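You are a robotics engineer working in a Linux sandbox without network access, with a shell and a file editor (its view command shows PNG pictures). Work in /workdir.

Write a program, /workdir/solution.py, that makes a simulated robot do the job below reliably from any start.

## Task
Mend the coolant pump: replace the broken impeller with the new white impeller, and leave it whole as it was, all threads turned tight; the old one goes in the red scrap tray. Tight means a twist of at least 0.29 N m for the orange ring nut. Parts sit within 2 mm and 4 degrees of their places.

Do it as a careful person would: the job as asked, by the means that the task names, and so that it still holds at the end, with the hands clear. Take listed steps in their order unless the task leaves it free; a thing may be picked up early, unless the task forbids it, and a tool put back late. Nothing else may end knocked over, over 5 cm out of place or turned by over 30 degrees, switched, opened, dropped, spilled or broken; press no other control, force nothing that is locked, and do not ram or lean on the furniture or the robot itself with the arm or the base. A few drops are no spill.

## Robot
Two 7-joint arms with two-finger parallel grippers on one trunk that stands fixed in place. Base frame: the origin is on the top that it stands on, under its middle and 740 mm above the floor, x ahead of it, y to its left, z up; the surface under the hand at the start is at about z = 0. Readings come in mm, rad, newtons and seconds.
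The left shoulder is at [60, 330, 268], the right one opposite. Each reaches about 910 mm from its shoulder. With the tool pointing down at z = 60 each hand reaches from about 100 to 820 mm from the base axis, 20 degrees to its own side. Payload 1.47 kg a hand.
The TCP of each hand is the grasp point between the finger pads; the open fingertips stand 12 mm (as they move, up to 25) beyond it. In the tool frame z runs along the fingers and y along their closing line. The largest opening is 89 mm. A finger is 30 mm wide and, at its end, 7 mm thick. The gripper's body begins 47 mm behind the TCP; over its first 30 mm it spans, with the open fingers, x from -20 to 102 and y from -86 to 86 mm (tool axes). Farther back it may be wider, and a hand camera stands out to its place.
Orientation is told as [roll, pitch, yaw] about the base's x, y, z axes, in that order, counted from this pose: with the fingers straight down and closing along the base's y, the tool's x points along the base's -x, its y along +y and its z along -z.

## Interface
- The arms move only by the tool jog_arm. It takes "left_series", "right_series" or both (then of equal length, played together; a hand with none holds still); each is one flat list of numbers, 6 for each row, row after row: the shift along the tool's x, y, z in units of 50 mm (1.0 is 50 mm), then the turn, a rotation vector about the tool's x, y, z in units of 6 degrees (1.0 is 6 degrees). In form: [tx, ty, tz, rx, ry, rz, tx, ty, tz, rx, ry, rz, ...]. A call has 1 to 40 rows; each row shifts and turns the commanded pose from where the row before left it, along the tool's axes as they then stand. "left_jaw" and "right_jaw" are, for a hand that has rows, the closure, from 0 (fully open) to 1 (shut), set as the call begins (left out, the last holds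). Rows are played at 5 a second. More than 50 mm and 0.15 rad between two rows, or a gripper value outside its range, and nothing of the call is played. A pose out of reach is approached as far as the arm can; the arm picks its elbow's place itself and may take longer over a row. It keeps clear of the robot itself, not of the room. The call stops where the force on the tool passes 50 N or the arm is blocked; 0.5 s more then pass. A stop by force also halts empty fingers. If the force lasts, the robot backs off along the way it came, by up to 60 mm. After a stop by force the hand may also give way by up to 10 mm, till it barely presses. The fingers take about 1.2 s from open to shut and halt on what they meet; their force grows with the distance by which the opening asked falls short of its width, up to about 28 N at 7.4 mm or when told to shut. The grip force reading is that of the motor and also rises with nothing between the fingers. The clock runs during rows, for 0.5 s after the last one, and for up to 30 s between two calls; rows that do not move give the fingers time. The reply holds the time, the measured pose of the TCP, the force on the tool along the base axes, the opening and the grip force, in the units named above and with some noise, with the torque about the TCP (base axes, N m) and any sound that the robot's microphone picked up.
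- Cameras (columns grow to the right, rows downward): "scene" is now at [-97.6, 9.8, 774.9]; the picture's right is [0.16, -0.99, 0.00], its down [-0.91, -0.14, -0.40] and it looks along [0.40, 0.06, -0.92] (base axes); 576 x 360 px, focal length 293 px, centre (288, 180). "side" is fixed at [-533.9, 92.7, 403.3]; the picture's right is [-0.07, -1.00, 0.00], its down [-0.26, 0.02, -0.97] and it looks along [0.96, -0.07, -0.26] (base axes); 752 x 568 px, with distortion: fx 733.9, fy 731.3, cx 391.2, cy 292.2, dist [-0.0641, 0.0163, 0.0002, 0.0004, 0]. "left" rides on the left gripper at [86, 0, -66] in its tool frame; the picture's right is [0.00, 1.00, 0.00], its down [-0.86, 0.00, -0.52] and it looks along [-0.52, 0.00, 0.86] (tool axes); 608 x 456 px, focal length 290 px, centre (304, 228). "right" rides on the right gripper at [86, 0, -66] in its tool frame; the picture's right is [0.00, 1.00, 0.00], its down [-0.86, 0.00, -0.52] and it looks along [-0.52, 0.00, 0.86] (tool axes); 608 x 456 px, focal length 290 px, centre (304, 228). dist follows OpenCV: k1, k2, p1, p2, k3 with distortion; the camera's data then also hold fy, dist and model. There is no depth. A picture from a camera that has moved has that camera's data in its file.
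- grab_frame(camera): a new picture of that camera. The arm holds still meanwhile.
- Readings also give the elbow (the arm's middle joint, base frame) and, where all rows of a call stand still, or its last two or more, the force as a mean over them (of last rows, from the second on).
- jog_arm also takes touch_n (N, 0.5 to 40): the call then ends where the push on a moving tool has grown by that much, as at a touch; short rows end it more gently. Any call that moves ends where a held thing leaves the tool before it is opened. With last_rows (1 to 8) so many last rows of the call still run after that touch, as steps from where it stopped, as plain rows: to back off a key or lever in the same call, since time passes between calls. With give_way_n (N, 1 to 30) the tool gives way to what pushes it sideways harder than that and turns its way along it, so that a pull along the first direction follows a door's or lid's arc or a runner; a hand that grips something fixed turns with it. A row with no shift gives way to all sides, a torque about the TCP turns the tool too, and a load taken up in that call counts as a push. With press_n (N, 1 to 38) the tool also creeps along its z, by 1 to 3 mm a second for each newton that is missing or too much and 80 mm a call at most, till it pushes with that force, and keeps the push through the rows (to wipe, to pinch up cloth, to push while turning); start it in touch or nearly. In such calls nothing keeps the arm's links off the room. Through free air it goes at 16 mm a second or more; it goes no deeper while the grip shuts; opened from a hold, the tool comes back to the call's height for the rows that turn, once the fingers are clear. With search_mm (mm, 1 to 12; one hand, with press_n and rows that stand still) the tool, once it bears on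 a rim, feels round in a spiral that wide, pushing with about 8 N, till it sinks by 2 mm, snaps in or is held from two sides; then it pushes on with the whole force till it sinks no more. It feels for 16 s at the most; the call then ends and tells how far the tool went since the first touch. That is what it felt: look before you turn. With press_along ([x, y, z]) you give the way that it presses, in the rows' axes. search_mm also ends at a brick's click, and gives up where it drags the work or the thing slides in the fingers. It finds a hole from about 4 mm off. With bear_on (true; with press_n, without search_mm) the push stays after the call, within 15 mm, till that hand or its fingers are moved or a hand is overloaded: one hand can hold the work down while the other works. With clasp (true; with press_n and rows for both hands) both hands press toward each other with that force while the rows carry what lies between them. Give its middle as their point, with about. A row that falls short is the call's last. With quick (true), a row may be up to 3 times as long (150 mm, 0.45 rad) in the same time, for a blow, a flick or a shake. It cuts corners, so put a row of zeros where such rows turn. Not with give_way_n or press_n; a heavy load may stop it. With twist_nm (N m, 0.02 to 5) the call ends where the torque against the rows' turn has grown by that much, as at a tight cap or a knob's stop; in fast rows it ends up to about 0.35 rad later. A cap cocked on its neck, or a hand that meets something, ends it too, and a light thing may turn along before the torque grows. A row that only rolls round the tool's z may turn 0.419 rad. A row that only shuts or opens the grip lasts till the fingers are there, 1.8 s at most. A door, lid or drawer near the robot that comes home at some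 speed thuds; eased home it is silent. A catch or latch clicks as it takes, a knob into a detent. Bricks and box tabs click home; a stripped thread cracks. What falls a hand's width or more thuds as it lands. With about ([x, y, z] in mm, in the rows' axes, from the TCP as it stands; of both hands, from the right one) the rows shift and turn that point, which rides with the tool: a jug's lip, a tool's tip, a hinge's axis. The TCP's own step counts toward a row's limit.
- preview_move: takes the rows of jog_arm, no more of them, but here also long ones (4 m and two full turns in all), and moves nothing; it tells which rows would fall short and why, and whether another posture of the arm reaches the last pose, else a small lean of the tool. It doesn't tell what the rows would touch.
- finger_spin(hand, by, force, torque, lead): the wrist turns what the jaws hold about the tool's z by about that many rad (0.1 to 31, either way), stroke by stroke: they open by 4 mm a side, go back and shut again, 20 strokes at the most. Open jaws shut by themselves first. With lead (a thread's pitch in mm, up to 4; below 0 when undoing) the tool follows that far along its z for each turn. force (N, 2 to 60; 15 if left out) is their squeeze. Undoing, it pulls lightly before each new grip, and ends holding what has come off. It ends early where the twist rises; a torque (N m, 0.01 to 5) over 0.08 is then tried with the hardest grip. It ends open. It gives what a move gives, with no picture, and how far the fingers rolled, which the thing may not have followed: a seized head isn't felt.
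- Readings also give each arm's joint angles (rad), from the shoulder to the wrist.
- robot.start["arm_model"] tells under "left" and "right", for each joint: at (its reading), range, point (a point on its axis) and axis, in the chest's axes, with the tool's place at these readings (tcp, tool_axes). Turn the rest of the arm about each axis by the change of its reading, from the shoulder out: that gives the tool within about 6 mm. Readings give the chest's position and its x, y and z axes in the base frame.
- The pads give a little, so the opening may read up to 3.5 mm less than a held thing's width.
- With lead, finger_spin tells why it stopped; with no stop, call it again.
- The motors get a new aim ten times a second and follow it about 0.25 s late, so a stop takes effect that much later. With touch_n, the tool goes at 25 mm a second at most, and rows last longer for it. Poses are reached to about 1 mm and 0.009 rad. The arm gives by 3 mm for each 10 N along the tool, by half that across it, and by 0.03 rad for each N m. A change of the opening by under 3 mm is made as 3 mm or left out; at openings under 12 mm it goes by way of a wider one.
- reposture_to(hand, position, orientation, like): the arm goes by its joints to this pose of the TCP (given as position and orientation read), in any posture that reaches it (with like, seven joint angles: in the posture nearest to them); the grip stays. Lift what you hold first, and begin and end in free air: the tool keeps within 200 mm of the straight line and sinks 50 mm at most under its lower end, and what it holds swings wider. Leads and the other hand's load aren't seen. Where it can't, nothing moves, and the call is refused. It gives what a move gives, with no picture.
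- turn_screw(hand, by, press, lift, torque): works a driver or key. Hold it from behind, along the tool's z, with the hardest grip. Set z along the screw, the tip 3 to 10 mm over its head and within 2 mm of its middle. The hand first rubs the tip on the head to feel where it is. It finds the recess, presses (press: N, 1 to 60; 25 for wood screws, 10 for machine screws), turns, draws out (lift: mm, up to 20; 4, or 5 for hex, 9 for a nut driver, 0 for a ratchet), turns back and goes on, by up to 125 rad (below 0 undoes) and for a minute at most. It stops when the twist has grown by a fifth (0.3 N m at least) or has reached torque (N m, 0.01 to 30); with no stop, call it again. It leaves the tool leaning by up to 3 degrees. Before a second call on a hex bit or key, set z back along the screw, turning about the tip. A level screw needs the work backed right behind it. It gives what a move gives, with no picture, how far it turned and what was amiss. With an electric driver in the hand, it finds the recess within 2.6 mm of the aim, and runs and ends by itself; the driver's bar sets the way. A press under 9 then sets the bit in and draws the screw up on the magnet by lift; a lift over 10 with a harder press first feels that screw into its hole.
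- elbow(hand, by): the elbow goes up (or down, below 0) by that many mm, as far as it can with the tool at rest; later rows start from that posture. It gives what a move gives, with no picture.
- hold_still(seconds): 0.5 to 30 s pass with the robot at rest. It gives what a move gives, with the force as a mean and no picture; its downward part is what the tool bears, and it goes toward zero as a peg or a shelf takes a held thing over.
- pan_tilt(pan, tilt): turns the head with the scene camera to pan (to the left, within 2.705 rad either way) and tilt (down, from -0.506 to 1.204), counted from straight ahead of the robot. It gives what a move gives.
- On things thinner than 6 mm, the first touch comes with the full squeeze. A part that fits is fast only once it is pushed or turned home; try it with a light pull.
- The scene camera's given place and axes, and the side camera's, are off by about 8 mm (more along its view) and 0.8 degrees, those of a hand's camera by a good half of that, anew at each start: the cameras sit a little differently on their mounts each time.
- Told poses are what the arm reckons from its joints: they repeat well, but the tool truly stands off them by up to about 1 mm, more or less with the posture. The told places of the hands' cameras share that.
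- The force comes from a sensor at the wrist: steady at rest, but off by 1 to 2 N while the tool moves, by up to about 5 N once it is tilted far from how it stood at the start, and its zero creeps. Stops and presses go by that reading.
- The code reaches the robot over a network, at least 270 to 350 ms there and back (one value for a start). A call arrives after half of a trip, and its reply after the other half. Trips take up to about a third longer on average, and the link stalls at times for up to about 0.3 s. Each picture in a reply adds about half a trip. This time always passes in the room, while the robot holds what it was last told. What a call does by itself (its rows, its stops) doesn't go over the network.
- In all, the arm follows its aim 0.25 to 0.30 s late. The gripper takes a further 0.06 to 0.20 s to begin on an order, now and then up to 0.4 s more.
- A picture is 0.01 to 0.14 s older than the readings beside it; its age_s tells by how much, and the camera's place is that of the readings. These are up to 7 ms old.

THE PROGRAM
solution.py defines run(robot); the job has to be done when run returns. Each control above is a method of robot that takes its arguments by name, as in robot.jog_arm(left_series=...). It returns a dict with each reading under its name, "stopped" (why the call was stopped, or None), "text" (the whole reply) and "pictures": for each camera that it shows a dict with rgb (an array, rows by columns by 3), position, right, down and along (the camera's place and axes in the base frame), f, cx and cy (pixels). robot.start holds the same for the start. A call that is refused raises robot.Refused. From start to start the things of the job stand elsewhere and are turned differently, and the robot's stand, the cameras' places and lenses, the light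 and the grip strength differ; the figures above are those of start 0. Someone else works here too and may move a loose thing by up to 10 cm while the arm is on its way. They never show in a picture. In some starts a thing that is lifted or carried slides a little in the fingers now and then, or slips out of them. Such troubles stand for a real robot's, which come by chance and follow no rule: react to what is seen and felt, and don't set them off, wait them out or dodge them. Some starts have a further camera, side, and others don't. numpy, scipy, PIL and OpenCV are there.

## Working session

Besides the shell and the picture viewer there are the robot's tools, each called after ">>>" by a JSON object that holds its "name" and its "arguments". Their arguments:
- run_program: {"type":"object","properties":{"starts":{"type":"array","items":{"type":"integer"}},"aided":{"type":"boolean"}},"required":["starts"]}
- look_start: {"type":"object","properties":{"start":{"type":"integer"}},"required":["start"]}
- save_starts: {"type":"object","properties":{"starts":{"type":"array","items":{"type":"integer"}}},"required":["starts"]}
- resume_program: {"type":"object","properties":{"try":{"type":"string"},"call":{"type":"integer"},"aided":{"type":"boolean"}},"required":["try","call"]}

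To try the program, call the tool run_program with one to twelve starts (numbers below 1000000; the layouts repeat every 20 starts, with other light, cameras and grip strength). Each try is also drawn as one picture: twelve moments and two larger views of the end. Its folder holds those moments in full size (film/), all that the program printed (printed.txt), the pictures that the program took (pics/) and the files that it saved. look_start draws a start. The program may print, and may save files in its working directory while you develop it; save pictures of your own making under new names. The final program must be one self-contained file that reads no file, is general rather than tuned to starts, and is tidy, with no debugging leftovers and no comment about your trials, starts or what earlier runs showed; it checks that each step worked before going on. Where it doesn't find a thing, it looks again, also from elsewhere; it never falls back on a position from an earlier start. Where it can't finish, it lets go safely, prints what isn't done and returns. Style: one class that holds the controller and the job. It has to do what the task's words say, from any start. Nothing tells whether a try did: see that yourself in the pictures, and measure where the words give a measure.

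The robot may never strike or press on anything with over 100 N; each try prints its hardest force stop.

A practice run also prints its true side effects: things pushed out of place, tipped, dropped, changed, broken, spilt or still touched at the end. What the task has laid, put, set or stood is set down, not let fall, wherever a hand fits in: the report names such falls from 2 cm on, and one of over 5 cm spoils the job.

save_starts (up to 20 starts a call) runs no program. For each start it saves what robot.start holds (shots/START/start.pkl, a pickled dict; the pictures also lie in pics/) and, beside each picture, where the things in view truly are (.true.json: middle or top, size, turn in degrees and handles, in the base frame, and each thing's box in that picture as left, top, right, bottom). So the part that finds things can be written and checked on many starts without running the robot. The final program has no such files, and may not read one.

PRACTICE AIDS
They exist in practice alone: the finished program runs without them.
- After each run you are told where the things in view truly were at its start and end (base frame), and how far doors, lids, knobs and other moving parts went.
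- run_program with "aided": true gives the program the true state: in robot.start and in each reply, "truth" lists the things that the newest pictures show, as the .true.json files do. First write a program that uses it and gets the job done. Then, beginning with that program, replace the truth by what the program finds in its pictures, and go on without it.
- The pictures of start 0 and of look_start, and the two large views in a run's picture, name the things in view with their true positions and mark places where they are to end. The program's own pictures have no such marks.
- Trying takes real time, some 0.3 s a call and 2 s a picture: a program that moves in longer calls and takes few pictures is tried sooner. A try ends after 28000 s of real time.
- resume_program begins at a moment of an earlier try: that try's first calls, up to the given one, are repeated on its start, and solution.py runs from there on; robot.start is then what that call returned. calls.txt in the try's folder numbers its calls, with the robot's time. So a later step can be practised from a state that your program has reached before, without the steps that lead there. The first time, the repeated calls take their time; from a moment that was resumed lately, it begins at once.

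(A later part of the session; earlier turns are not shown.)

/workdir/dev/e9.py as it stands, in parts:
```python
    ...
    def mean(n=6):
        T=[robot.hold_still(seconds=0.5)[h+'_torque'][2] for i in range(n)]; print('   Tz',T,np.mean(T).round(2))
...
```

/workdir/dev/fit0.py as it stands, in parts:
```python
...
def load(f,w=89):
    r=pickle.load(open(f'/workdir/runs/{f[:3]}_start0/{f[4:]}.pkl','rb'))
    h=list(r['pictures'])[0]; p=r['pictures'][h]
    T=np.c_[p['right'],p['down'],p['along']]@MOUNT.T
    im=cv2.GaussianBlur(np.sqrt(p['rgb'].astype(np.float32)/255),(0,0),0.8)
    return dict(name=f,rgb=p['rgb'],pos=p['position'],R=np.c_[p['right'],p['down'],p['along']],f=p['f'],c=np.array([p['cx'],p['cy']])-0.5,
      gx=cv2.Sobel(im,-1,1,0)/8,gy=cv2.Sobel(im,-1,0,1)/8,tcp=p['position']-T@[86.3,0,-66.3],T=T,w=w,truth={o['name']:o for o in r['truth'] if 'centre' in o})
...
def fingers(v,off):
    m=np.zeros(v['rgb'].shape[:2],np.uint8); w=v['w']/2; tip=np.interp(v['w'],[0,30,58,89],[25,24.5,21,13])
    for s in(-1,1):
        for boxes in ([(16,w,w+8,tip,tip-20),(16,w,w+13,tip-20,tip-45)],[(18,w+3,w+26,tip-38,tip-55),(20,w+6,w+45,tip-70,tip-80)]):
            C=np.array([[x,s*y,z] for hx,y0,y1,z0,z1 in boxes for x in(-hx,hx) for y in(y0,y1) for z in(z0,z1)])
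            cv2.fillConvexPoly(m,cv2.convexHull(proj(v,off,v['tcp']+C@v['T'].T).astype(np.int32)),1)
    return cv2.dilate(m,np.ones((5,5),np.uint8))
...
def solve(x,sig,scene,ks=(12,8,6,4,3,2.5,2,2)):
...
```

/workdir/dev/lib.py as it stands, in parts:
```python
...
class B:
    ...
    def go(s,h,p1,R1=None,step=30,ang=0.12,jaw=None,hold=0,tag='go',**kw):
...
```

View /tmp/b.png

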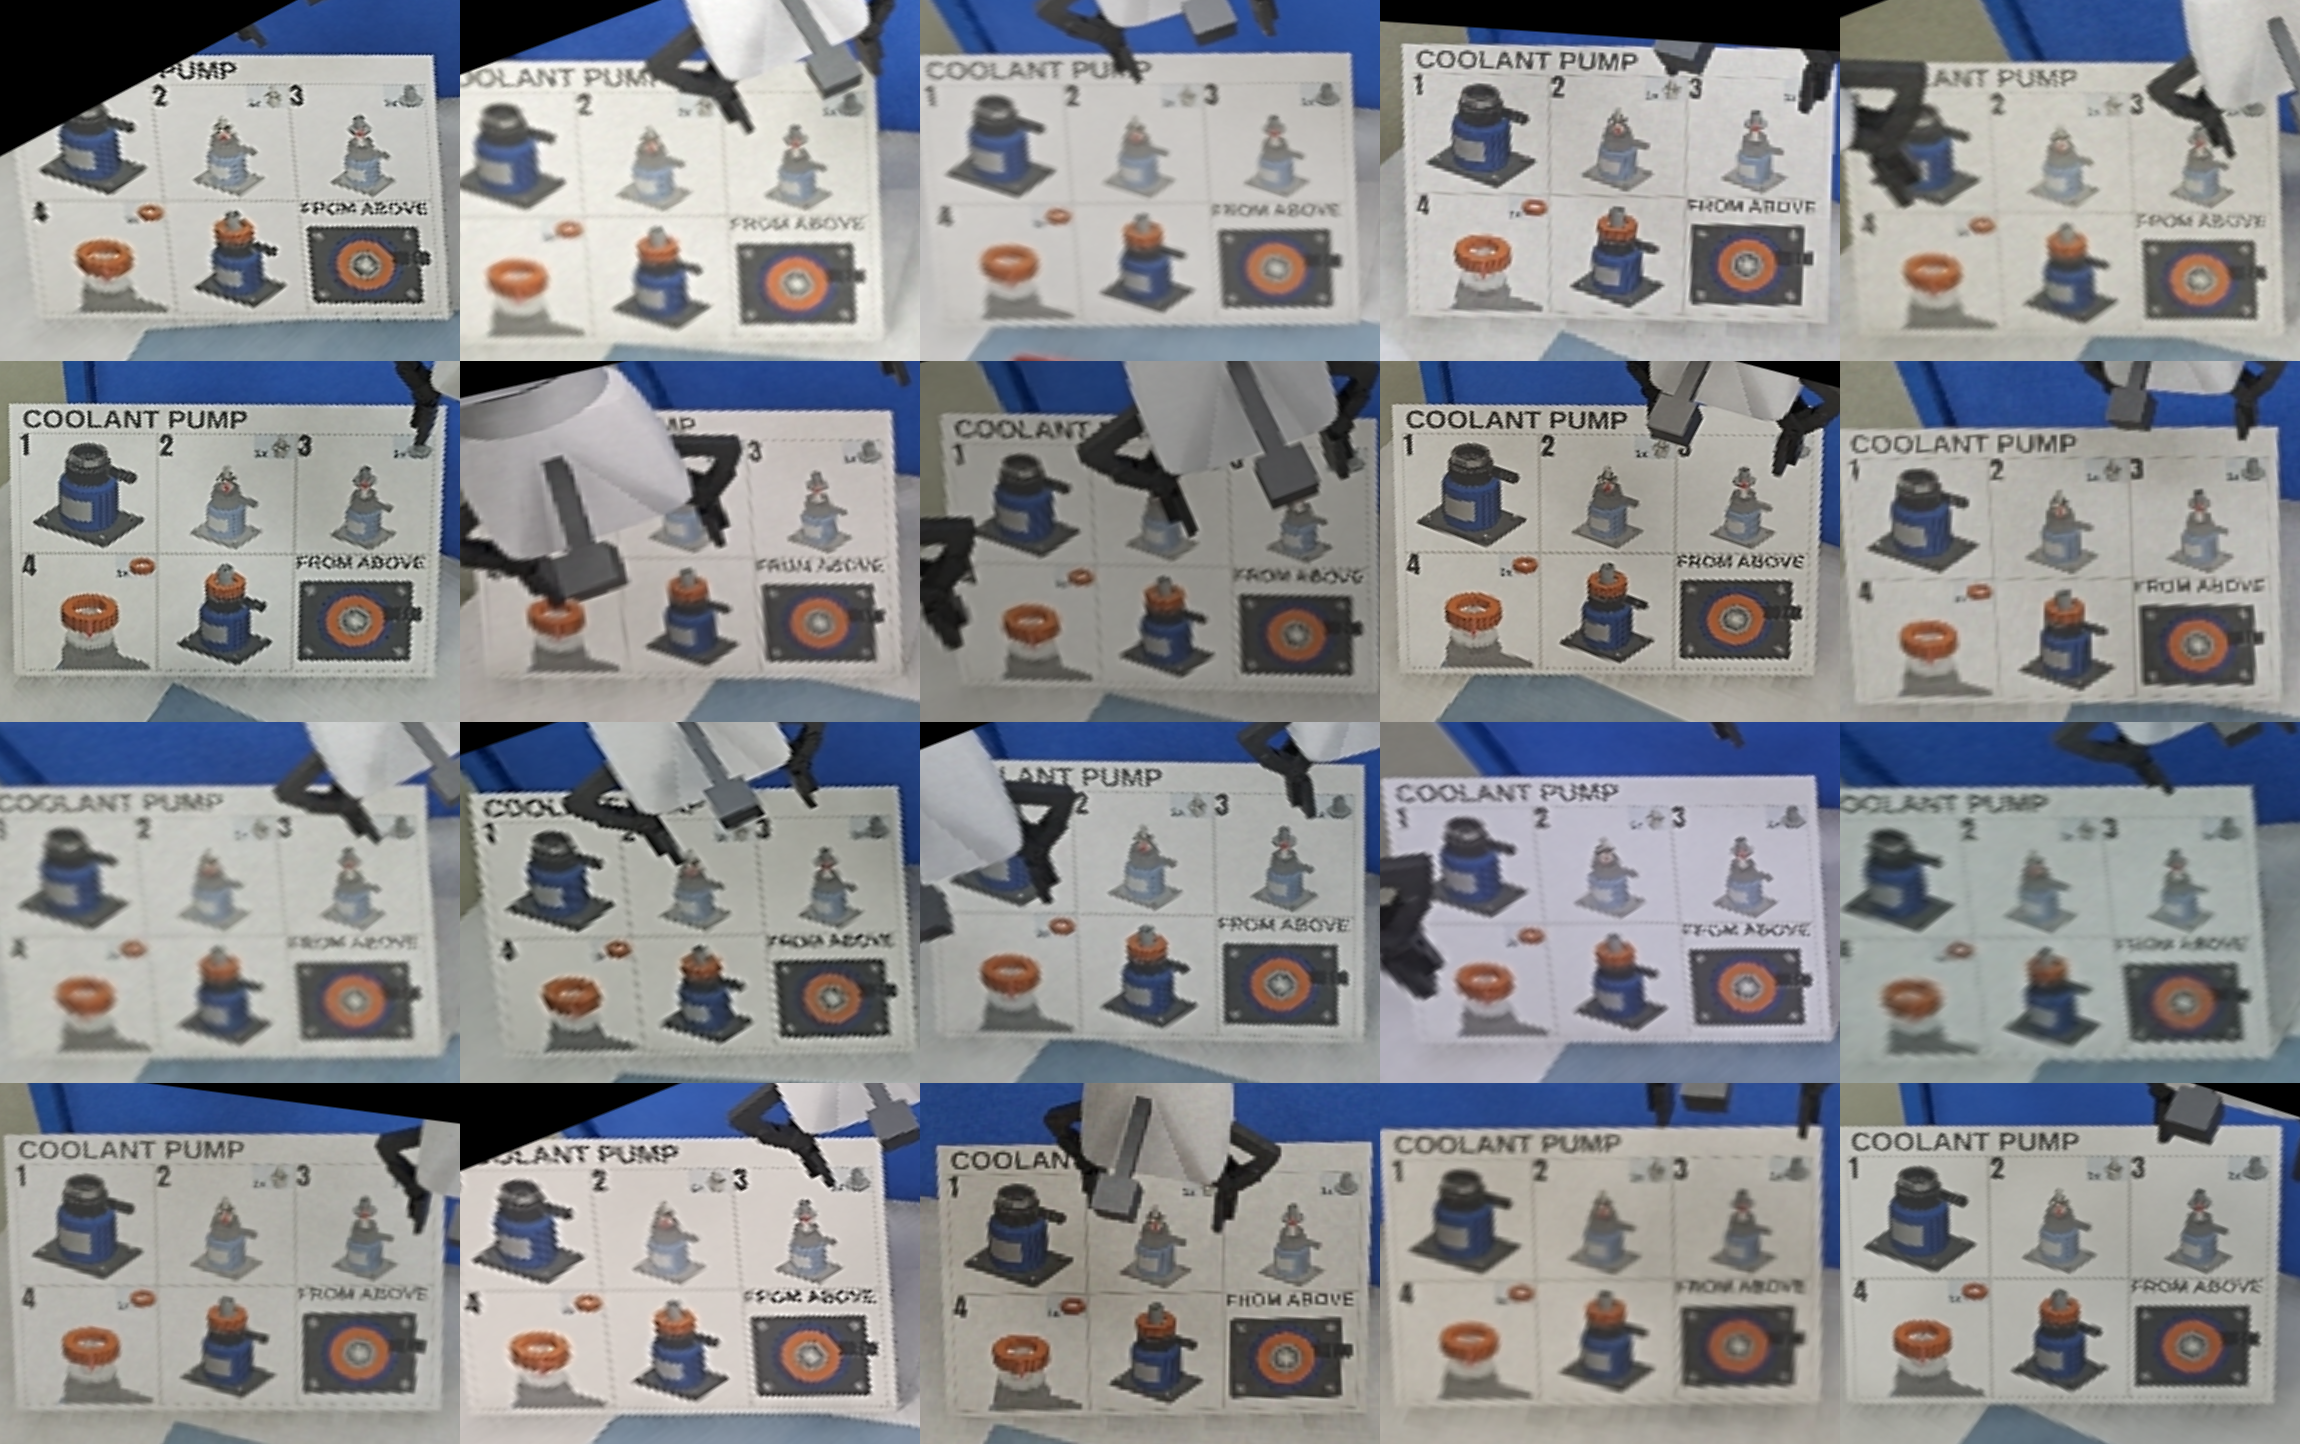

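Create /workdir/dev/main.py:
```python
"""Mend the coolant pump: open it, swap the broken impeller for the new one, close it tight.

Lengths are in mm and angles in rad. A tool pose is (x, y, z, yaw, lean): the fingers point
down, leaning about their closing line. All parts are round, so a part's pose is the middle
of its foot and its axis.
"""
import itertools
from types import SimpleNamespace

import cv2
import numpy as np
from scipy.spatial.transform import Rotation, Slerp

UP = np.array([0.0, 0.0, 1.0])
HANDS = ("left", "right")
FULL_OPENING = 89.0
CAMERA_PLACE = np.array([86.35, 0.0, -66.25])
CAMERA_AXES = np.array([[0.0, -0.856, -0.517], [1.0, 0.0, 0.0], [0.0, -0.517, 0.856]])
UPRIGHT = np.array([0.6, -0.25, 0.0, 0.9, 0.0, 0.6, 0.0])
CRUISE = 205.0
PITCH = 2.0
TIGHT = 0.55

# Round shapes. body: sections in (radius, height); rims: circles that show as edges;
# sides: cylinders (radius, from, to) whose flanks show as edges. For a part, seat is the height
# of its foot in the pump, pinch where the pads take it, and tips how low the fingers may go.
NUT = dict(
    body=[[(26, 0), (28.8, 0), (28.8, 18), (16.6, 18), (16.6, 13), (26, 13)]],
    rims=[(28.9, 0.7), (28.5, 17.8), (16.6, 18)], sides=[(28.9, 2, 16)],
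    radius=29, height=18, width=57.5, opening=78, seat=111, pinch=12, tips=4)
COVER = dict(
    body=[[(0, 0), (19.5, 0), (19.5, 4), (24.5, 4), (24.5, 7), (10.7, 7), (10.7, 28), (11.5, 32),
           (10, 41), (0, 41)]],
    rims=[(24.5, 4), (24.5, 7), (8, 41), (10, 41)], sides=[(10.7, 9, 27)],
    radius=24.5, height=41, width=22.8, opening=56, seat=114, pinch=33, tips=12)
IMPELLER = dict(
    body=[[(0, 0), (14.5, 0), (14.5, 21), (19, 21), (19, 23), (6.5, 23), (6.5, 51), (4.5, 53),
           (0, 53)]],
    rims=[(14.5, 0), (19, 21), (19, 23), (4.5, 53)], sides=[(14.5, 1, 20), (6.5, 31, 51)],
    radius=19, height=53, width=12.9, opening=46, seat=84, pinch=47, tips=37)
HOUSING = dict(
    body=[[(0, 0), (33, 0), (33, 72), (29, 72), (29, 105), (25, 105), (25, 118), (20.5, 118),
           (20.5, 102), (15.5, 102), (15.5, 84), (0, 84)]],
    rims=[(20.7, 118), (22.3, 118.2), (23.7, 118.2)], sides=[])


class PumpRepair:
    def __init__(self, robot):
        self.robot = robot
        self.state = robot.start
        self.model = robot.start["arm_model"]
        self.chest = np.array(robot.start["chest position"])
        self.hand = None
        self.held = None
        self.mount = {}
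        self.fixtures = {}
        self.pump = self.tray = self.mat = None
        self.nut = SimpleNamespace(name="ring nut", **NUT)
        self.cover = SimpleNamespace(name="inlet cover", **COVER)
        self.old = SimpleNamespace(name="broken impeller", **IMPELLER)
        self.new = SimpleNamespace(name="new impeller", **IMPELLER)
        self.parts = (self.nut, self.cover, self.old, self.new)
        self.housing = SimpleNamespace(name="housing", **HOUSING)
        for shape in (*self.parts, self.housing):
            shape.foot, shape.axis, shape.place = None, UP, "pump"
            shape.section = np.zeros((600, 200), np.uint8)
            for polygon in shape.body:
                cv2.fillPoly(shape.section, [np.int32(np.array(polygon) * 4 + (0, 40))], 1)
            shape.section = cv2.erode(shape.section, np.ones((3, 3), np.uint8))
        self.new.place = "bench"

    # ------------------------------------------------------------------ readings and geometry

    def read(self, name, hand=None):
        return np.array(self.state[f"{hand or self.hand}_{name}"], float)

    def tool(self, hand=None):
        """Measured position and axes of a tool."""
        turn = Rotation.from_euler("xyz", self.read("orientation", hand)).as_matrix()
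        return self.read("position", hand), turn * (-1, 1, -1)

    def pose(self):
        position, axes = self.tool()
        return np.r_[position, np.arctan2(-axes[0, 1], axes[1, 1]), np.arctan2(axes[2, 0], -axes[2, 2])]

    @staticmethod
    def axes_of(poses):
        yaw, lean = poses[..., 3], poses[..., 4]
        cy, sy, c, s = np.cos(yaw), np.sin(yaw), np.cos(lean), np.sin(lean)
        rows = [[-c * cy, -sy, -s * cy], [-c * sy, cy, -s * sy], [s, 0 * s, -c]]
        return np.moveaxis(np.array(rows), (0, 1), (-2, -1))

    @staticmethod
    def unit(vectors):
        return vectors / np.maximum(np.linalg.norm(vectors, axis=-1, keepdims=True), 1e-9)

    @staticmethod
    def finger_length(opening):
        """How far the fingertips stand beyond the TCP."""
        return np.interp(opening, [0, 30, 58, 75, 89], [25, 24.5, 21, 17.5, 12.5])

    # ------------------------------------------------------------------ arm model and clearance

    def chain(self, hand, joints):
        """Tool positions, tool axes, joint points and joint axes for many postures at once."""
        model = self.model[hand]
        turn, shift = np.tile(np.eye(3), (len(joints), 1, 1)), np.tile(self.chest, (len(joints), 1))
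        points, axes = [], []
        for point, axis, angle in zip(np.array(model["point"]), self.unit(np.array(model["axis"])),
                                      (joints - model["at"]).T):
            points.append(turn @ point + shift)
            axes.append(turn @ axis)
            turn = turn @ Rotation.from_rotvec(np.outer(angle, axis)).as_matrix()
            shift = points[-1] - turn @ point
        return (turn @ np.array(model["tcp"]) + shift, turn @ np.array(model["tool_axes"]).T,
                np.stack(points, 1), np.stack(axes, 1))

    def follow(self, hand, joints, positions, axes):
        """Postures along many tool paths, moving the joints as little as possible like the arm does."""
        joints = np.tile(joints, (len(positions), 1))
        postures = []
        for goal, goal_axes in zip(positions.swapaxes(0, 1), axes.swapaxes(0, 1)):
            for _ in range(2):
                tcp, turn, points, hinges = self.chain(hand, joints)
                jacobian = np.concatenate([np.cross(hinges, tcp[:, None] - points) / 1000, hinges], 2)
                twist = 0.5 * np.cross(turn, goal_axes, axis=1).sum(2)
                miss = np.concatenate([(goal - tcp) / 1000, twist], 1)[..., None]
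                normal = jacobian.swapaxes(1, 2) @ jacobian + 1e-5 * np.eye(6)
                joints = joints + np.clip(jacobian @ np.linalg.solve(normal, miss), -0.6, 0.6)[..., 0]
            postures.append(joints)
        return np.stack(postures, 1)

    def hand_balls(self, opening, load):
        """Balls (x, y, z, radius) in the tool frame: those of the fingers and load, and the rest."""
        tip, half = self.finger_length(opening), opening / 2
        front = [(x, side * (half + 4), tip - 7, 8) for x in (-8, 8) for side in (-1, 1)]
        if load:
            foot, axis = load.in_hand
            across = np.cross(axis, (0, 1, 0))
            for ahead, aside in ((1, 0), (-1, 0), (0, 1), (0, -1)):
                spoke = ahead * across + (0, aside, 0)
                front.append((*(foot + 10 * axis + (load.radius - 8) * spoke), 10))
        rest = [(0, side * (half + 12), tip - 38, 17) for side in (-1, 1)]
        rest += [(0, side * (half / 2 + 42), -62, 22) for side in (-1, 1)]
        rest += [(84, 0, -68, 24), (65, 0, -115, 24), (-42, 0, -105, 22), (0, 0, -105, 48),
                 (0, 0, -160, 48), (0, 0, -210, 52)]
        return np.array(front), np.array(rest)

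    def link_balls(self, hand, points, hinges):
        """Balls round an arm's links, from the shoulder to the wrist."""
        inward = -1 if hand == "left" else 1
        shoulder, upper, elbow, wrist = (points[:, i] for i in (1, 2, 3, 4))
        forearm = self.unit(hinges[:, 4] * np.sum(hinges[:, 4] * (elbow - wrist), 1, keepdims=True))
        balls = [(shoulder + inward * 65 * hinges[:, 1], 62), (0.4 * upper + 0.6 * shoulder, 68),
                 (0.8 * upper + 0.2 * shoulder, 60), (elbow, 65), (elbow - inward * 55 * hinges[:, 3], 62),
                 (wrist + 240 * forearm, 55), (wrist + 160 * forearm, 52), (wrist + 80 * forearm, 55),
                 (wrist, 72), (points[:, 6] - 70 * hinges[:, 6] * -inward, 58)]
        return np.stack([np.c_[centre, np.full(len(centre), radius)] for centre, radius in balls], 1)

    @staticmethod
    def carry_balls(balls, positions, axes):
        centres = positions[:, None] + balls[:, :3] @ axes.swapaxes(1, 2)
        return np.concatenate([centres, np.broadcast_to(balls[:, 3:], (*centres.shape[:2], 1))], 2)

    @staticmethod
    def block(centre, top, radius=0.0, half=(0.0, 0.0), angle=0.0):
        """An upright block with rounded corners that stands on the bench."""
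        return np.array([centre[0], centre[1], angle, half[0], half[1], radius, top])

    @staticmethod
    def gap_to_blocks(balls, blocks):
        gap = np.full(balls.shape[:-1], np.inf)
        for x, y, angle, length, depth, radius, top in blocks:
            dx, dy, c, s = balls[..., 0] - x, balls[..., 1] - y, np.cos(angle), np.sin(angle)
            aside = np.hypot(np.maximum(np.abs(c * dx + s * dy) - length, 0),
                             np.maximum(np.abs(c * dy - s * dx) - depth, 0)) - radius
            above = balls[..., 2] - top
            outside = np.hypot(np.maximum(aside, 0), np.maximum(above, 0))
            gap = np.minimum(gap, outside + np.minimum(np.maximum(aside, above), 0))
        return (gap - balls[..., 3]).min(-1)

    @staticmethod
    def gap_between(balls, others):
        gap = np.full(len(balls), np.inf)
        for other in np.moveaxis(others, -2, 0):
            apart = balls[..., :3] - other[..., None, :3]
            distance = np.sqrt(np.einsum("...i,...i", apart, apart))
            gap = np.minimum(gap, (distance - balls[..., 3] - other[..., None, 3]).min(-1))
        return gap

    def room_blocks(self):
        blocks = [block for group in self.fixtures.values() for block in group]
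        for part in self.parts:
            if part.foot is not None and part is not self.held:
                middle = part.foot + part.axis * part.height / 2
                slant = np.hypot(*part.axis[:2])
                top = middle[2] + part.height / 2 * abs(part.axis[2]) + part.radius * slant
                blocks.append(self.block(middle, top, part.radius + 12 * slant))
        return blocks

    def robot_blocks(self):
        """The foot of the head's mast and the two columns that carry the arms."""
        blocks = [self.block((0, 0), 85, 50), self.block((-8, 0), 112, 28, (55, 0))]
        for hand in HANDS:
            base = self.model[hand]["point"][0]
            blocks += [self.block(base, 12, 66), self.block(base, 320, 50)]
        return blocks

    def clearance(self, hand, postures, opening, target=None):
        """Least gaps to the room and to the robot itself for each posture.

        Where target is given, the fingers and their load may come near what stands at that spot.
        """
        tcp, axes, points, hinges = self.chain(hand, postures)
        front, rest = (self.carry_balls(b, tcp, axes) for b in self.hand_balls(opening, self.held))
        links = self.link_balls(hand, points, hinges)
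        blocks = self.room_blocks() + [self.block((0, 0), 0, 5000)]
        room = self.gap_to_blocks(np.concatenate([rest, links], 1), blocks)
        if target is not None:
            spot = np.array([[target[0], target[1], -1, 0]])
            blocks = [block for block in blocks if self.gap_to_blocks(spot, [block]) > 0]
        room = np.minimum(room, self.gap_to_blocks(front, blocks))

        other = HANDS[hand == "left"]
        far = self.link_balls(other, *self.chain(other, UPRIGHT[None])[2:])[0]
        mast = [(-0.17 * (z - 110), 0, z, 28) for z in range(130, 760, 55)]
        moving = np.concatenate([front, rest, links[:, 3:]], 1)
        own = np.minimum(self.gap_to_blocks(moving, self.robot_blocks()),
                         self.gap_between(moving, np.vstack([far, mast])))
        near_body = np.concatenate([rest[:, 2:], links[:, -2:]], 1)
        return room, np.minimum(own, self.gap_between(near_body, links[:, :3]))

    def strain(self, hand, joints, paths, opening, target=None, free=0):
        """Cost of each step of many paths; infinite where the arm cannot or must not go.

        The first `free` steps travel through open air, the rest close in on the target.
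        """
        postures = self.follow(hand, joints, paths[..., :3], self.axes_of(paths))
        low, high = np.array(self.model[hand]["range"]).T
        slack = np.minimum(postures - low, high - postures).min(2)
        tcp = self.chain(hand, postures.reshape(-1, 7))[0].reshape(*paths.shape[:2], 3)
        reached = (slack > 0.1) & (np.linalg.norm(tcp - paths[..., :3], axis=2) < 4) & (postures[..., 3] > 0.6)
        reached = np.logical_and.accumulate(reached, 1)
        cost = np.full(reached.shape, np.inf)
        travelling = np.arange(paths.shape[1]) < free
        for steps, spot in ((reached & travelling, None), (reached & ~travelling, target)):
            if steps.any():
                room, own = self.clearance(hand, postures[steps], opening, spot)
                tight = np.maximum(1 - room / 40, 0) ** 2 * 6 + np.maximum(1 - own / 60, 0) ** 2 * 6
                cost[steps] = np.where((room > 4) & (own > 8), tight, np.inf)
        return cost + np.maximum(1 - slack / 0.45, 0) * 2

    def routes(self, hand, joints, start, goals, rise, opening):
        """Ways from start over to each goal and down onto it, cheapest first, as (cost, path)."""
        share = np.linspace(0, 1, 13)[1:, None]
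        paths, effort = [], []
        for goal, bow, lift in itertools.product(goals, (0, -90, 90), (0, 70)):
            away = goal[:2] - start[:2]
            if (bow or lift) and np.linalg.norm(away) < 50:
                continue
            over = goal + (0, 0, rise, 0, 0)
            first, last = start.copy(), goal.copy()
            first[2] = last[2] = max(start[2], over[2]) + lift
            level = first + share * (last - first)
            level[:, :2] += bow * np.sin(np.pi * share) * self.unit(away[::-1] * (1, -1))
            paths.append(np.vstack([first, level, np.linspace(last, over, 4)[1:], (over + goal) / 2, goal]))
            effort.append(abs(bow) / 150 + lift / 150 + 0.12 * abs(goal[3] - start[3]) + 4 * abs(goal[4]))
        paths = np.array(paths)
        cost = self.strain(hand, joints, paths, opening, goals[0], free=13)
        cost = cost.max(1) + cost[:, -1] + effort
        return [(cost[i], paths[i]) for i in np.argsort(cost) if np.isfinite(cost[i])]

    # ------------------------------------------------------------------ moving

    def rows_through(self, hand, positions, axes):
        here, here_axes = self.tool(hand)
        positions, axes = np.vstack([here, positions]), np.concatenate([[here_axes], axes])
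        shifts = np.einsum("nij,ni->nj", axes[:-1], np.diff(positions, axis=0))
        turns = Rotation.from_matrix(axes[:-1].swapaxes(1, 2) @ axes[1:]).as_rotvec()
        return np.c_[shifts / 50, np.degrees(turns) / 6]

    @staticmethod
    def paced(positions, axes, step):
        """Poses at row spacing along a path, easing in and out."""
        turns = Rotation.from_matrix(axes)
        lengths = np.maximum(np.linalg.norm(np.diff(positions, axis=0), axis=1) / step,
                             (turns[:-1].inv() * turns[1:]).magnitude() / 0.14)
        marks = np.r_[0, np.cumsum(lengths + 1e-6)]
        count = int(np.ceil(marks[-1])) + 2 if marks[-1] > 0.3 else 1
        speed = np.minimum(np.minimum(np.arange(count), np.arange(count)[::-1]) + 1, 3)
        at = np.minimum(np.cumsum(speed) / speed.sum() * marks[-1], marks[-1])
        return np.transpose([np.interp(at, marks, p) for p in positions.T]), Slerp(marks, turns)(at).as_matrix()

    def play(self, rows, opening=None, guard=None):
        """Play rows on the working hand. True if the guard, a touch or a twist, ended them."""
        for first in range(0, len(rows), 40):
            order = {f"{self.hand}_series": np.ravel(rows[first:first + 40]).tolist(), **(guard or {})}
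            if opening is not None:
                order[f"{self.hand}_jaw"] = float(1 - opening / FULL_OPENING)
            self.state = self.robot.jog_arm(**order)
            stopped = self.state["stopped"]
            if self.held and abs(self.read("grip_width") - self.held.width) > 5:
                part, self.held = self.held, None
                part.place, part.foot = "lost", None
                raise RuntimeError(f"the {part.name} slipped out of the fingers")
            if stopped and guard and "asked" in stopped:
                return True
            if stopped or "out of reach" in self.state["text"]:
                raise RuntimeError(f"the arm was held up: {stopped or 'out of reach'}")
        return False

    def move(self, *legs, step=40, opening=None, touch=None):
        """Go through legs, each a pose or a path, slowing down between them."""
        here, positions, axes = self.pose(), [], []
        for leg in legs:
            path = np.vstack([here, leg])
            if np.abs(np.diff(path, axis=0)).sum() > 1e-3:
                points, turns = self.paced(path[:, :3], self.axes_of(path), step)
                positions.extend(points)
                axes.extend(turns)
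            here = path[-1]
        if not positions:
            return False
        rows = self.rows_through(self.hand, positions, axes)
        return self.play(rows, opening, {"touch_n": touch} if touch else None)

    def lifted(self, height):
        return self.pose() + (0, 0, height, 0, 0)

    def grip(self, opening):
        self.play(np.zeros((1, 6)), opening)

    def allowed(self, path):
        """Whether the robot itself finds a path within reach and clear of its own body."""
        rows = self.rows_through(self.hand, path[:, :3], self.axes_of(path))
        reply = self.robot.preview_move(**{f"{self.hand}_series": rows.ravel().tolist()})
        return "fall short" not in reply["text"]

    def raise_elbow(self):
        """Bring the elbow back up when it has drifted far to one side."""
        _, _, points, _ = self.chain(self.hand, self.read("joint angles")[None])
        shoulder, elbow, wrist = points[0, [1, 3, 4]]
        line = self.unit(wrist - shoulder)
        spoke = elbow - shoulder - line * (line @ (elbow - shoulder))
        gain = np.linalg.norm(spoke) * np.hypot(*line[:2]) - spoke[2]
        if gain > 45:
            self.state = self.robot.elbow(hand=self.hand, by=float(gain - 5))

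    def around(self, yaw):
        return yaw + np.radians(np.arange(-300, 301, 30))

    def travel(self, goals, rise, opening=None):
        """Go to `rise` above the best of the goal poses and return that pose."""
        width = float(self.read("grip_width")) if opening is None else opening
        routes = self.routes(self.hand, self.read("joint angles"), self.pose(), goals, rise, width)
        refused = []
        for _, path in routes:
            if len(refused) >= 16:
                break
            if sum(np.abs(path[-1, 3:] - end).sum() < 0.1 for end in refused) >= 2:
                continue
            if self.allowed(path):
                self.move(path[0], path[1:13], path[15], opening=opening)
                return path[-1]
            refused.append(path[-1, 3:])
        raise RuntimeError("no clear way for this hand")

    def swing(self, postures):
        """Take arms to postures, given by hand, along the tool paths of plain joint moves."""
        rows = {}
        for hand, posture in postures.items():
            positions, axes, _, _ = self.chain(hand, np.linspace(self.read("joint angles", hand), posture, 30))
            rows[hand] = self.rows_through(hand, *self.paced(positions, axes, 45))
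        count = max(map(len, rows.values()))
        rows = {hand: np.vstack([r, np.zeros((count - len(r), 6))]) for hand, r in rows.items()}
        for first in range(0, count, 40):
            self.state = self.robot.jog_arm(
                **{f"{hand}_series": r[first:first + 40].ravel().tolist() for hand, r in rows.items()})
            if self.state["stopped"]:
                raise RuntimeError(f"the arm was held up: {self.state['stopped']}")

    def ready(self, hand):
        """A posture with the fingers pointing down well above the bench, towards the pump."""
        away = self.pump[:2] - self.model[hand]["point"][0][:2]
        heading = np.arctan2(away[1], away[0])
        joints = np.array([heading * self.model[hand]["axis"][0][2], -0.45, 0, 2.15, 0, np.pi - 1.7, 0])
        return joints, np.r_[self.chain(hand, joints[None])[0][0], heading + np.pi, 0]

    def stow(self):
        if self.hand:
            self.move(self.lifted(max(340 - self.pose()[2], 0)))
            self.raise_elbow()
            self.swing({self.hand: UPRIGHT})
            self.hand = None

    def use(self, hand):
        if hand != self.hand:
            self.stow()
            self.swing({hand: self.ready(hand)[0]})
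            self.hand = hand
        if hand not in self.mount:
            self.calibrate()

    def hands_for(self, *visits):
        """Both hands, the better first, for gripping parts at given feet, given as (part, foot)."""
        costs = {}
        for hand in HANDS:
            joints, start = self.ready(hand)
            costs[hand] = 0
            for part, foot in visits:
                routes = self.routes(hand, joints, start, self.grips(part, foot, start[3]), 40, part.opening)
                costs[hand] += routes[0][0] if routes else 100
        return sorted(HANDS, key=costs.get)

    # ------------------------------------------------------------------ pictures

    def photo(self, camera=None):
        camera = camera or self.hand
        return self.develop(self.robot.grab_frame(camera=camera)["pictures"][camera], camera)

    def develop(self, picture, camera):
        """A picture with its camera, its edge directions and what the fingers hide."""
        view = SimpleNamespace(
            rgb=picture["rgb"], f=picture["f"], centre=np.array([picture["cx"], picture["cy"]]) - 0.5,
            told=(np.array(picture["position"]), np.c_[picture["right"], picture["down"], picture["along"]]))
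        view.eye, view.axes = self.mounted(view, self.mount.get(camera, np.zeros(6)))
        soft = cv2.GaussianBlur(np.sqrt(view.rgb.astype(np.float32) / 255), (0, 0), 0.9)
        view.gx, view.gy = cv2.Sobel(soft, -1, 1, 0) / 8, cv2.Sobel(soft, -1, 0, 1) / 8
        xx, yy, xy = (cv2.GaussianBlur((a * b).sum(2), (0, 0), 0.8)
                      for a, b in ((view.gx, view.gx), (view.gy, view.gy), (view.gx, view.gy)))
        view.noise = max(float(np.sqrt(np.median(xx + yy))), 0.001)
        view.grain = np.dstack([xx - yy, 2 * xy]) / (xx + yy + (2.5 * view.noise) ** 2)[..., None]
        view.hidden = np.ones(view.rgb.shape[:2], np.uint8)
        view.hidden[3:-3, 3:-3] = 0
        if camera in HANDS:
            view.tool_axes = view.told[1] @ CAMERA_AXES.T
            view.tcp = view.told[0] - view.tool_axes @ CAMERA_PLACE
            self.hide_fingers(view, float(self.read("grip_width", camera)), 3 if camera in self.mount else 31)
        view.grain[view.hidden > 0] = 0
        return view

    def hide_fingers(self, view, opening, margin):
        half, tip = opening / 2, self.finger_length(opening)
        pad = [(15.5, half, half + 8, tip, tip - 20), (15.5, half, half + 13, tip - 20, tip - 45)]
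        link = [(18, half + 3, half + 26, tip - 38, tip - 55), (20, half + 6, half + 45, tip - 70, tip - 80)]
        mask = np.zeros_like(view.hidden)
        for side, boxes in itertools.product((-1, 1), (pad, link)):
            corners = np.array([(x, side * y, z) for wide, *span in boxes
                                for x in (-wide, wide) for y in span[:2] for z in span[2:]])
            pixels = self.project(view, view.tcp + corners @ view.tool_axes.T)
            cv2.fillConvexPoly(mask, cv2.convexHull(np.int32(pixels)), 1)
        view.hidden |= cv2.dilate(mask, np.ones((margin, margin), np.uint8))

    @staticmethod
    def mounted(view, offset):
        """Place and axes of a camera that sits off its told ones by a shift and a turn."""
        eye, axes = view.told
        return eye + axes @ offset[:3], axes @ Rotation.from_rotvec(offset[3:]).as_matrix()

    @staticmethod
    def project(view, points):
        local = (points - view.eye) @ view.axes
        return view.centre + view.f * local[..., :2] / np.maximum(local[..., 2:], 1)

    @staticmethod
    def cast(view, pixels, height):
        """Where the rays through pixels meet a level plane."""
        rays = np.c_[(np.atleast_2d(pixels) - view.centre) / view.f, np.ones(len(np.atleast_2d(pixels)))] @ view.axes.T
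        return view.eye + rays * (height - view.eye[2]) / np.minimum(rays[:, 2:], -1e-3)

    @staticmethod
    def sample(image, pixels):
        pixels = pixels.astype(np.float32)
        return cv2.remap(image, pixels[..., 0], pixels[..., 1], cv2.INTER_LINEAR)

    @staticmethod
    def colours(view):
        """Masks of the plain colours of the bench, judged against the white of the table."""
        rgb = cv2.GaussianBlur(view.rgb.astype(np.float32), (0, 0), 0.7) + 1
        pale = (rgb.min(2) > 0.86 * rgb.max(2)) & (rgb.min(2) > 70)
        white = np.median(rgb[pale], 0) if pale.mean() > 0.03 else np.ones(3)
        hue, colour, _ = cv2.split(cv2.cvtColor(np.float32(rgb / white), cv2.COLOR_RGB2HSV))
        lit = rgb.max(2) > 40
        return SimpleNamespace(
            mat=lit & (hue > 195) & (hue < 222) & (colour > 0.13) & (colour < 0.36),
            blue=lit & (hue > 210) & (hue < 235) & (colour > 0.55),
            red=lit & ((hue < 14) | (hue > 350)) & (colour > 0.4),
            orange=lit & (hue >= 15) & (hue < 38) & (colour > 0.36))

    @staticmethod
    def blobs(mask, least):
        """Connected patches as arrays of pixels, the largest first."""
        _, labels, stats, _ = cv2.connectedComponentsWithStats(mask.astype(np.uint8))
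        sizes = stats[1:, cv2.CC_STAT_AREA]
        return [np.argwhere(labels == i + 1)[:, ::-1] for i in np.argsort(-sizes) if sizes[i] >= least]

    # ------------------------------------------------------------------ fitting round shapes

    def outline(self, shape, foot, axis, eye):
        """Points and tangents of a shape's rims and flanks as seen from eye."""
        towards = eye - foot - axis * (axis @ (eye - foot))
        reach = max(np.linalg.norm(towards), 1e-6)
        frame = np.array([towards / reach, np.cross(axis, towards / reach), axis])
        points, tangents = [], []
        for radius, height in shape.rims:
            angle = np.linspace(0, 2 * np.pi, int(14 + 1.5 * radius), endpoint=False)
            points.append(np.c_[radius * np.cos(angle), radius * np.sin(angle), 0 * angle + height])
            tangents.append(np.c_[-np.sin(angle), np.cos(angle), 0 * angle])
        for (radius, low, high), side in itertools.product(shape.sides, (-1, 1)):
            angle, heights = side * np.arccos(min(radius / reach, 1)), np.arange(low, high + 1, 2.5)
            points.append([(radius * np.cos(angle), radius * np.sin(angle), z) for z in heights])
            tangents.append([UP] * len(heights))
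        return foot + np.vstack(points) @ frame, np.vstack(tangents) @ frame

    def in_sight(self, points, eye, solids):
        """Which points no solid, given as (shape, foot, axis), hides from eye."""
        rays = points[:, None] + self.unit(eye - points)[:, None] * np.arange(1, 75, 1.5)[:, None]
        clear = np.ones(len(points), bool)
        for shape, foot, axis in solids:
            height = (rays - foot) @ axis
            radius = np.sqrt(np.maximum(np.sum((rays - foot) ** 2, 2) - height ** 2, 0))
            rows, columns = np.clip(height * 4 + 40.5, 0, 599), np.clip(radius * 4 + 0.5, 0, 199)
            clear &= ~shape.section[rows.astype(int), columns.astype(int)].any(1)
        return clear

    def solids(self, but):
        """What stands about and may hide the edges of a shape."""
        return [(s, s.foot, s.axis) for s in (*self.parts, self.housing)
                if s is not but and s is not self.held and s.foot is not None]

    def normals(self, view, points, tangents):
        pixels = self.project(view, points)
        return pixels, self.unit(self.project(view, points + 0.2 * tangents) - pixels)[..., ::-1] * (1, -1)

    def agreement(self, view, shape, foot, axis, shifts):
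        """How well the picture's edges run along a shape's outline, up to 1, for many shifts of it."""
        points, tangents = self.outline(shape, foot, axis, view.eye)
        shown = self.in_sight(points, view.eye, [(shape, foot, axis)])
        whole = shown.sum()
        shown &= self.in_sight(points, view.eye, self.solids(shape) if len(shifts) else [])
        if not shown.any():
            return np.zeros(len(shifts))
        x, y = self.normals(view, points[shown], tangents[shown])[1].T
        pixels = self.project(view, points[shown] + shifts[:, None])
        total = np.einsum("npk,pk->n", self.sample(view.grain, pixels), np.c_[x * x - y * y, 2 * x * y])
        return total / np.maximum(self.sample(1 - view.hidden, pixels).sum(1), 0.5 * whole)

    def search(self, view, shape, foot, axes, spans, frame=np.eye(3)):
        """The best (agreement, foot, axis) within spans along the frame's axes round foot."""
        step = 1.6 * np.linalg.norm(foot - view.eye) / view.f
        grid = np.meshgrid(*[np.arange(-int(span / step), int(span / step) + 1) * step for span in spans])
        shifts = np.reshape(grid, (3, -1)).T @ frame.T
        best = (-1, foot, axes[0])
        for axis in axes:
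            scores = np.concatenate([self.agreement(view, shape, foot, axis, shifts[i:i + 20000])
                                     for i in range(0, len(shifts), 20000)])
            if scores.max() > best[0]:
                best = (scores.max(), foot + shifts[scores.argmax()], axis)
        return best

    def nearest_edges(self, view, pixels, normals, reach):
        """Offsets along the normals to the most telling edge near each pixel, and their weights."""
        steps = np.arange(-reach, reach + 0.1, 0.5)
        line = pixels[:, None] + normals[:, None] * steps[:, None]
        gx, gy = self.sample(view.gx, line), self.sample(view.gy, line)
        across = np.linalg.norm(gx * normals[:, None, :1] + gy * normals[:, None, 1:], axis=2)
        square = across ** 2 > 0.8 * (gx ** 2 + gy ** 2).sum(2)
        before, here, after = across[:, :-2], across[:, 1:-1], across[:, 2:]
        peaks = (here >= before) & (here > after) & square[:, 1:-1]
        merit = peaks * np.sqrt(here) * np.exp(-(steps[1:-1] / reach) ** 2)
        pick = np.arange(len(pixels)), merit.argmax(1)
        bend = np.minimum(before[pick] - 2 * here[pick] + after[pick], -1e-9)
        offsets = steps[1:-1][pick[1]] + peaks[pick] * 0.25 * (before[pick] - after[pick]) / bend
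        weights = peaks[pick] * np.minimum(here[pick] / (6 * view.noise), 1)
        return offsets, weights * (self.sample(view.hidden, pixels[:, None])[:, 0] == 0)

    def refine(self, scene, values, spread, start=None, reaches=(4, 3, 2.5, 2, 2)):
        """Fit numbers, known to within spread, so that outlines lie on edges.

        scene(values) lists the sightings as (view, shape, foot, axis).
        """
        prior, values = values, values if start is None else start
        for reach in reaches:
            edges, weights = [], []
            for view, shape, foot, axis in scene(values):
                points, tangents = self.outline(shape, foot, axis, view.eye)
                pixels, normals = self.normals(view, points, tangents)
                offsets, weight = self.nearest_edges(view, pixels, normals, reach)
                edges.append((pixels + normals * offsets[:, None], normals))
                weights.append(weight * self.in_sight(points, view.eye, [(shape, foot, axis), *self.solids(shape)]))

            def misses(trial):
                return np.concatenate([
                    np.sum((self.project(view, self.outline(*rest, view.eye)[0]) - pixels) * normals, 1)
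                    for (view, *rest), (pixels, normals) in zip(scene(trial), edges)])

            miss, change = misses(values), np.zeros(len(values))
            slopes = np.transpose([(misses(values + 1e-3 * nudge) - miss) * 1e3 for nudge in np.diag(spread)])
            for _ in range(6):
                trust = np.concatenate(weights) / (1 + ((miss + slopes @ change) / (reach / 4)) ** 2)
                change = -np.linalg.solve(slopes.T @ (slopes * trust[:, None]) + np.eye(len(values)),
                                          slopes.T @ (trust * miss) + (values - prior) / spread)
            values = values + change * spread
        return values

    def settle(self, view, shape, foot, axis, spread, frame=np.eye(3), start=None):
        """Fine fit of one shape; spread is for its shift along and its turn about the frame's axes."""
        def placed(values):
            turn = Rotation.from_rotvec(frame @ values[3:]).as_matrix()
            return foot + frame @ values[:3], turn @ axis

        if start is not None:
            start = np.r_[frame.T @ (start[0] - foot), frame.T @ np.cross(axis, start[1])]
        values = self.refine(lambda v: [(view, shape, *placed(v))], np.zeros(6), np.array(spread), start)
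        found = placed(values)
        return (self.agreement(view, shape, *found, np.zeros((1, 3)))[0], *found)

    def calibrate(self):
        """Look at the pump from several sides to learn its axis and how the hand camera is mounted."""
        shapes = [part for part in (self.nut, self.cover) if part.place == "pump"] or [self.housing]
        goals = np.array([(*self.pump[:2], 190, yaw, 0) for yaw in self.around(self.pose()[3])])
        self.travel(self.mid_wrist(goals), 25, FULL_OPENING)
        views = [self.photo()]
        first = not self.mount
        score, foot, _ = self.search(views[0], shapes[0], shapes[0].foot, [UP], (35, 35, 6))
        if score < 0.3:
            raise RuntimeError("the pump is not where it seemed to be")
        if first:
            self.shift_scene(foot - shapes[0].foot)
        low, high = self.free_turn(190)
        for yaw, height in ((max(low, high - 4.2), 178), (high, 178), ((low + high) / 2, 178)):
            self.move((*self.pump[:2], height, self.pose()[3], 0))
            self.roll(yaw - self.wrist)
            views.append(self.photo())
        shape = shapes[0]
        sightings = [self.search(view, shape, shape.foot, [UP], (16, 16, 7))[1] for view in views]
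        lines = np.vstack([np.c_[-view.told[1], np.eye(3)[:, :2]] for view in views])
        wanted = np.concatenate([foot - (0, 0, shape.foot[2]) for foot in sightings])
        guess = np.linalg.lstsq(lines, wanted, rcond=None)[0]

        def scene(values):
            for view in views:
                view.eye, view.axes = self.mounted(view, values[:6])
            return [(view, s, np.r_[values[6 + 2 * i:8 + 2 * i], s.foot[2]], UP)
                    for view in views for i, s in enumerate(shapes)]

        centres = np.tile(guess[3:], len(shapes))
        values = self.refine(scene, np.r_[np.zeros(6), centres], np.r_[[5] * 3, [0.008] * 3, [5] * len(centres)],
                             np.r_[guess[:3], 0, 0, 0, centres], (6, 4, 3, 2.5, 2, 2))
        if min(self.agreement(*sighting, np.zeros((1, 3)))[0] for sighting in scene(values)) < 0.3:
            raise RuntimeError("the hand camera could not be calibrated")
        self.mount[self.hand] = values[:6]
        if first:
            self.shift_scene(np.r_[values[6:8] - self.pump[:2], 0])

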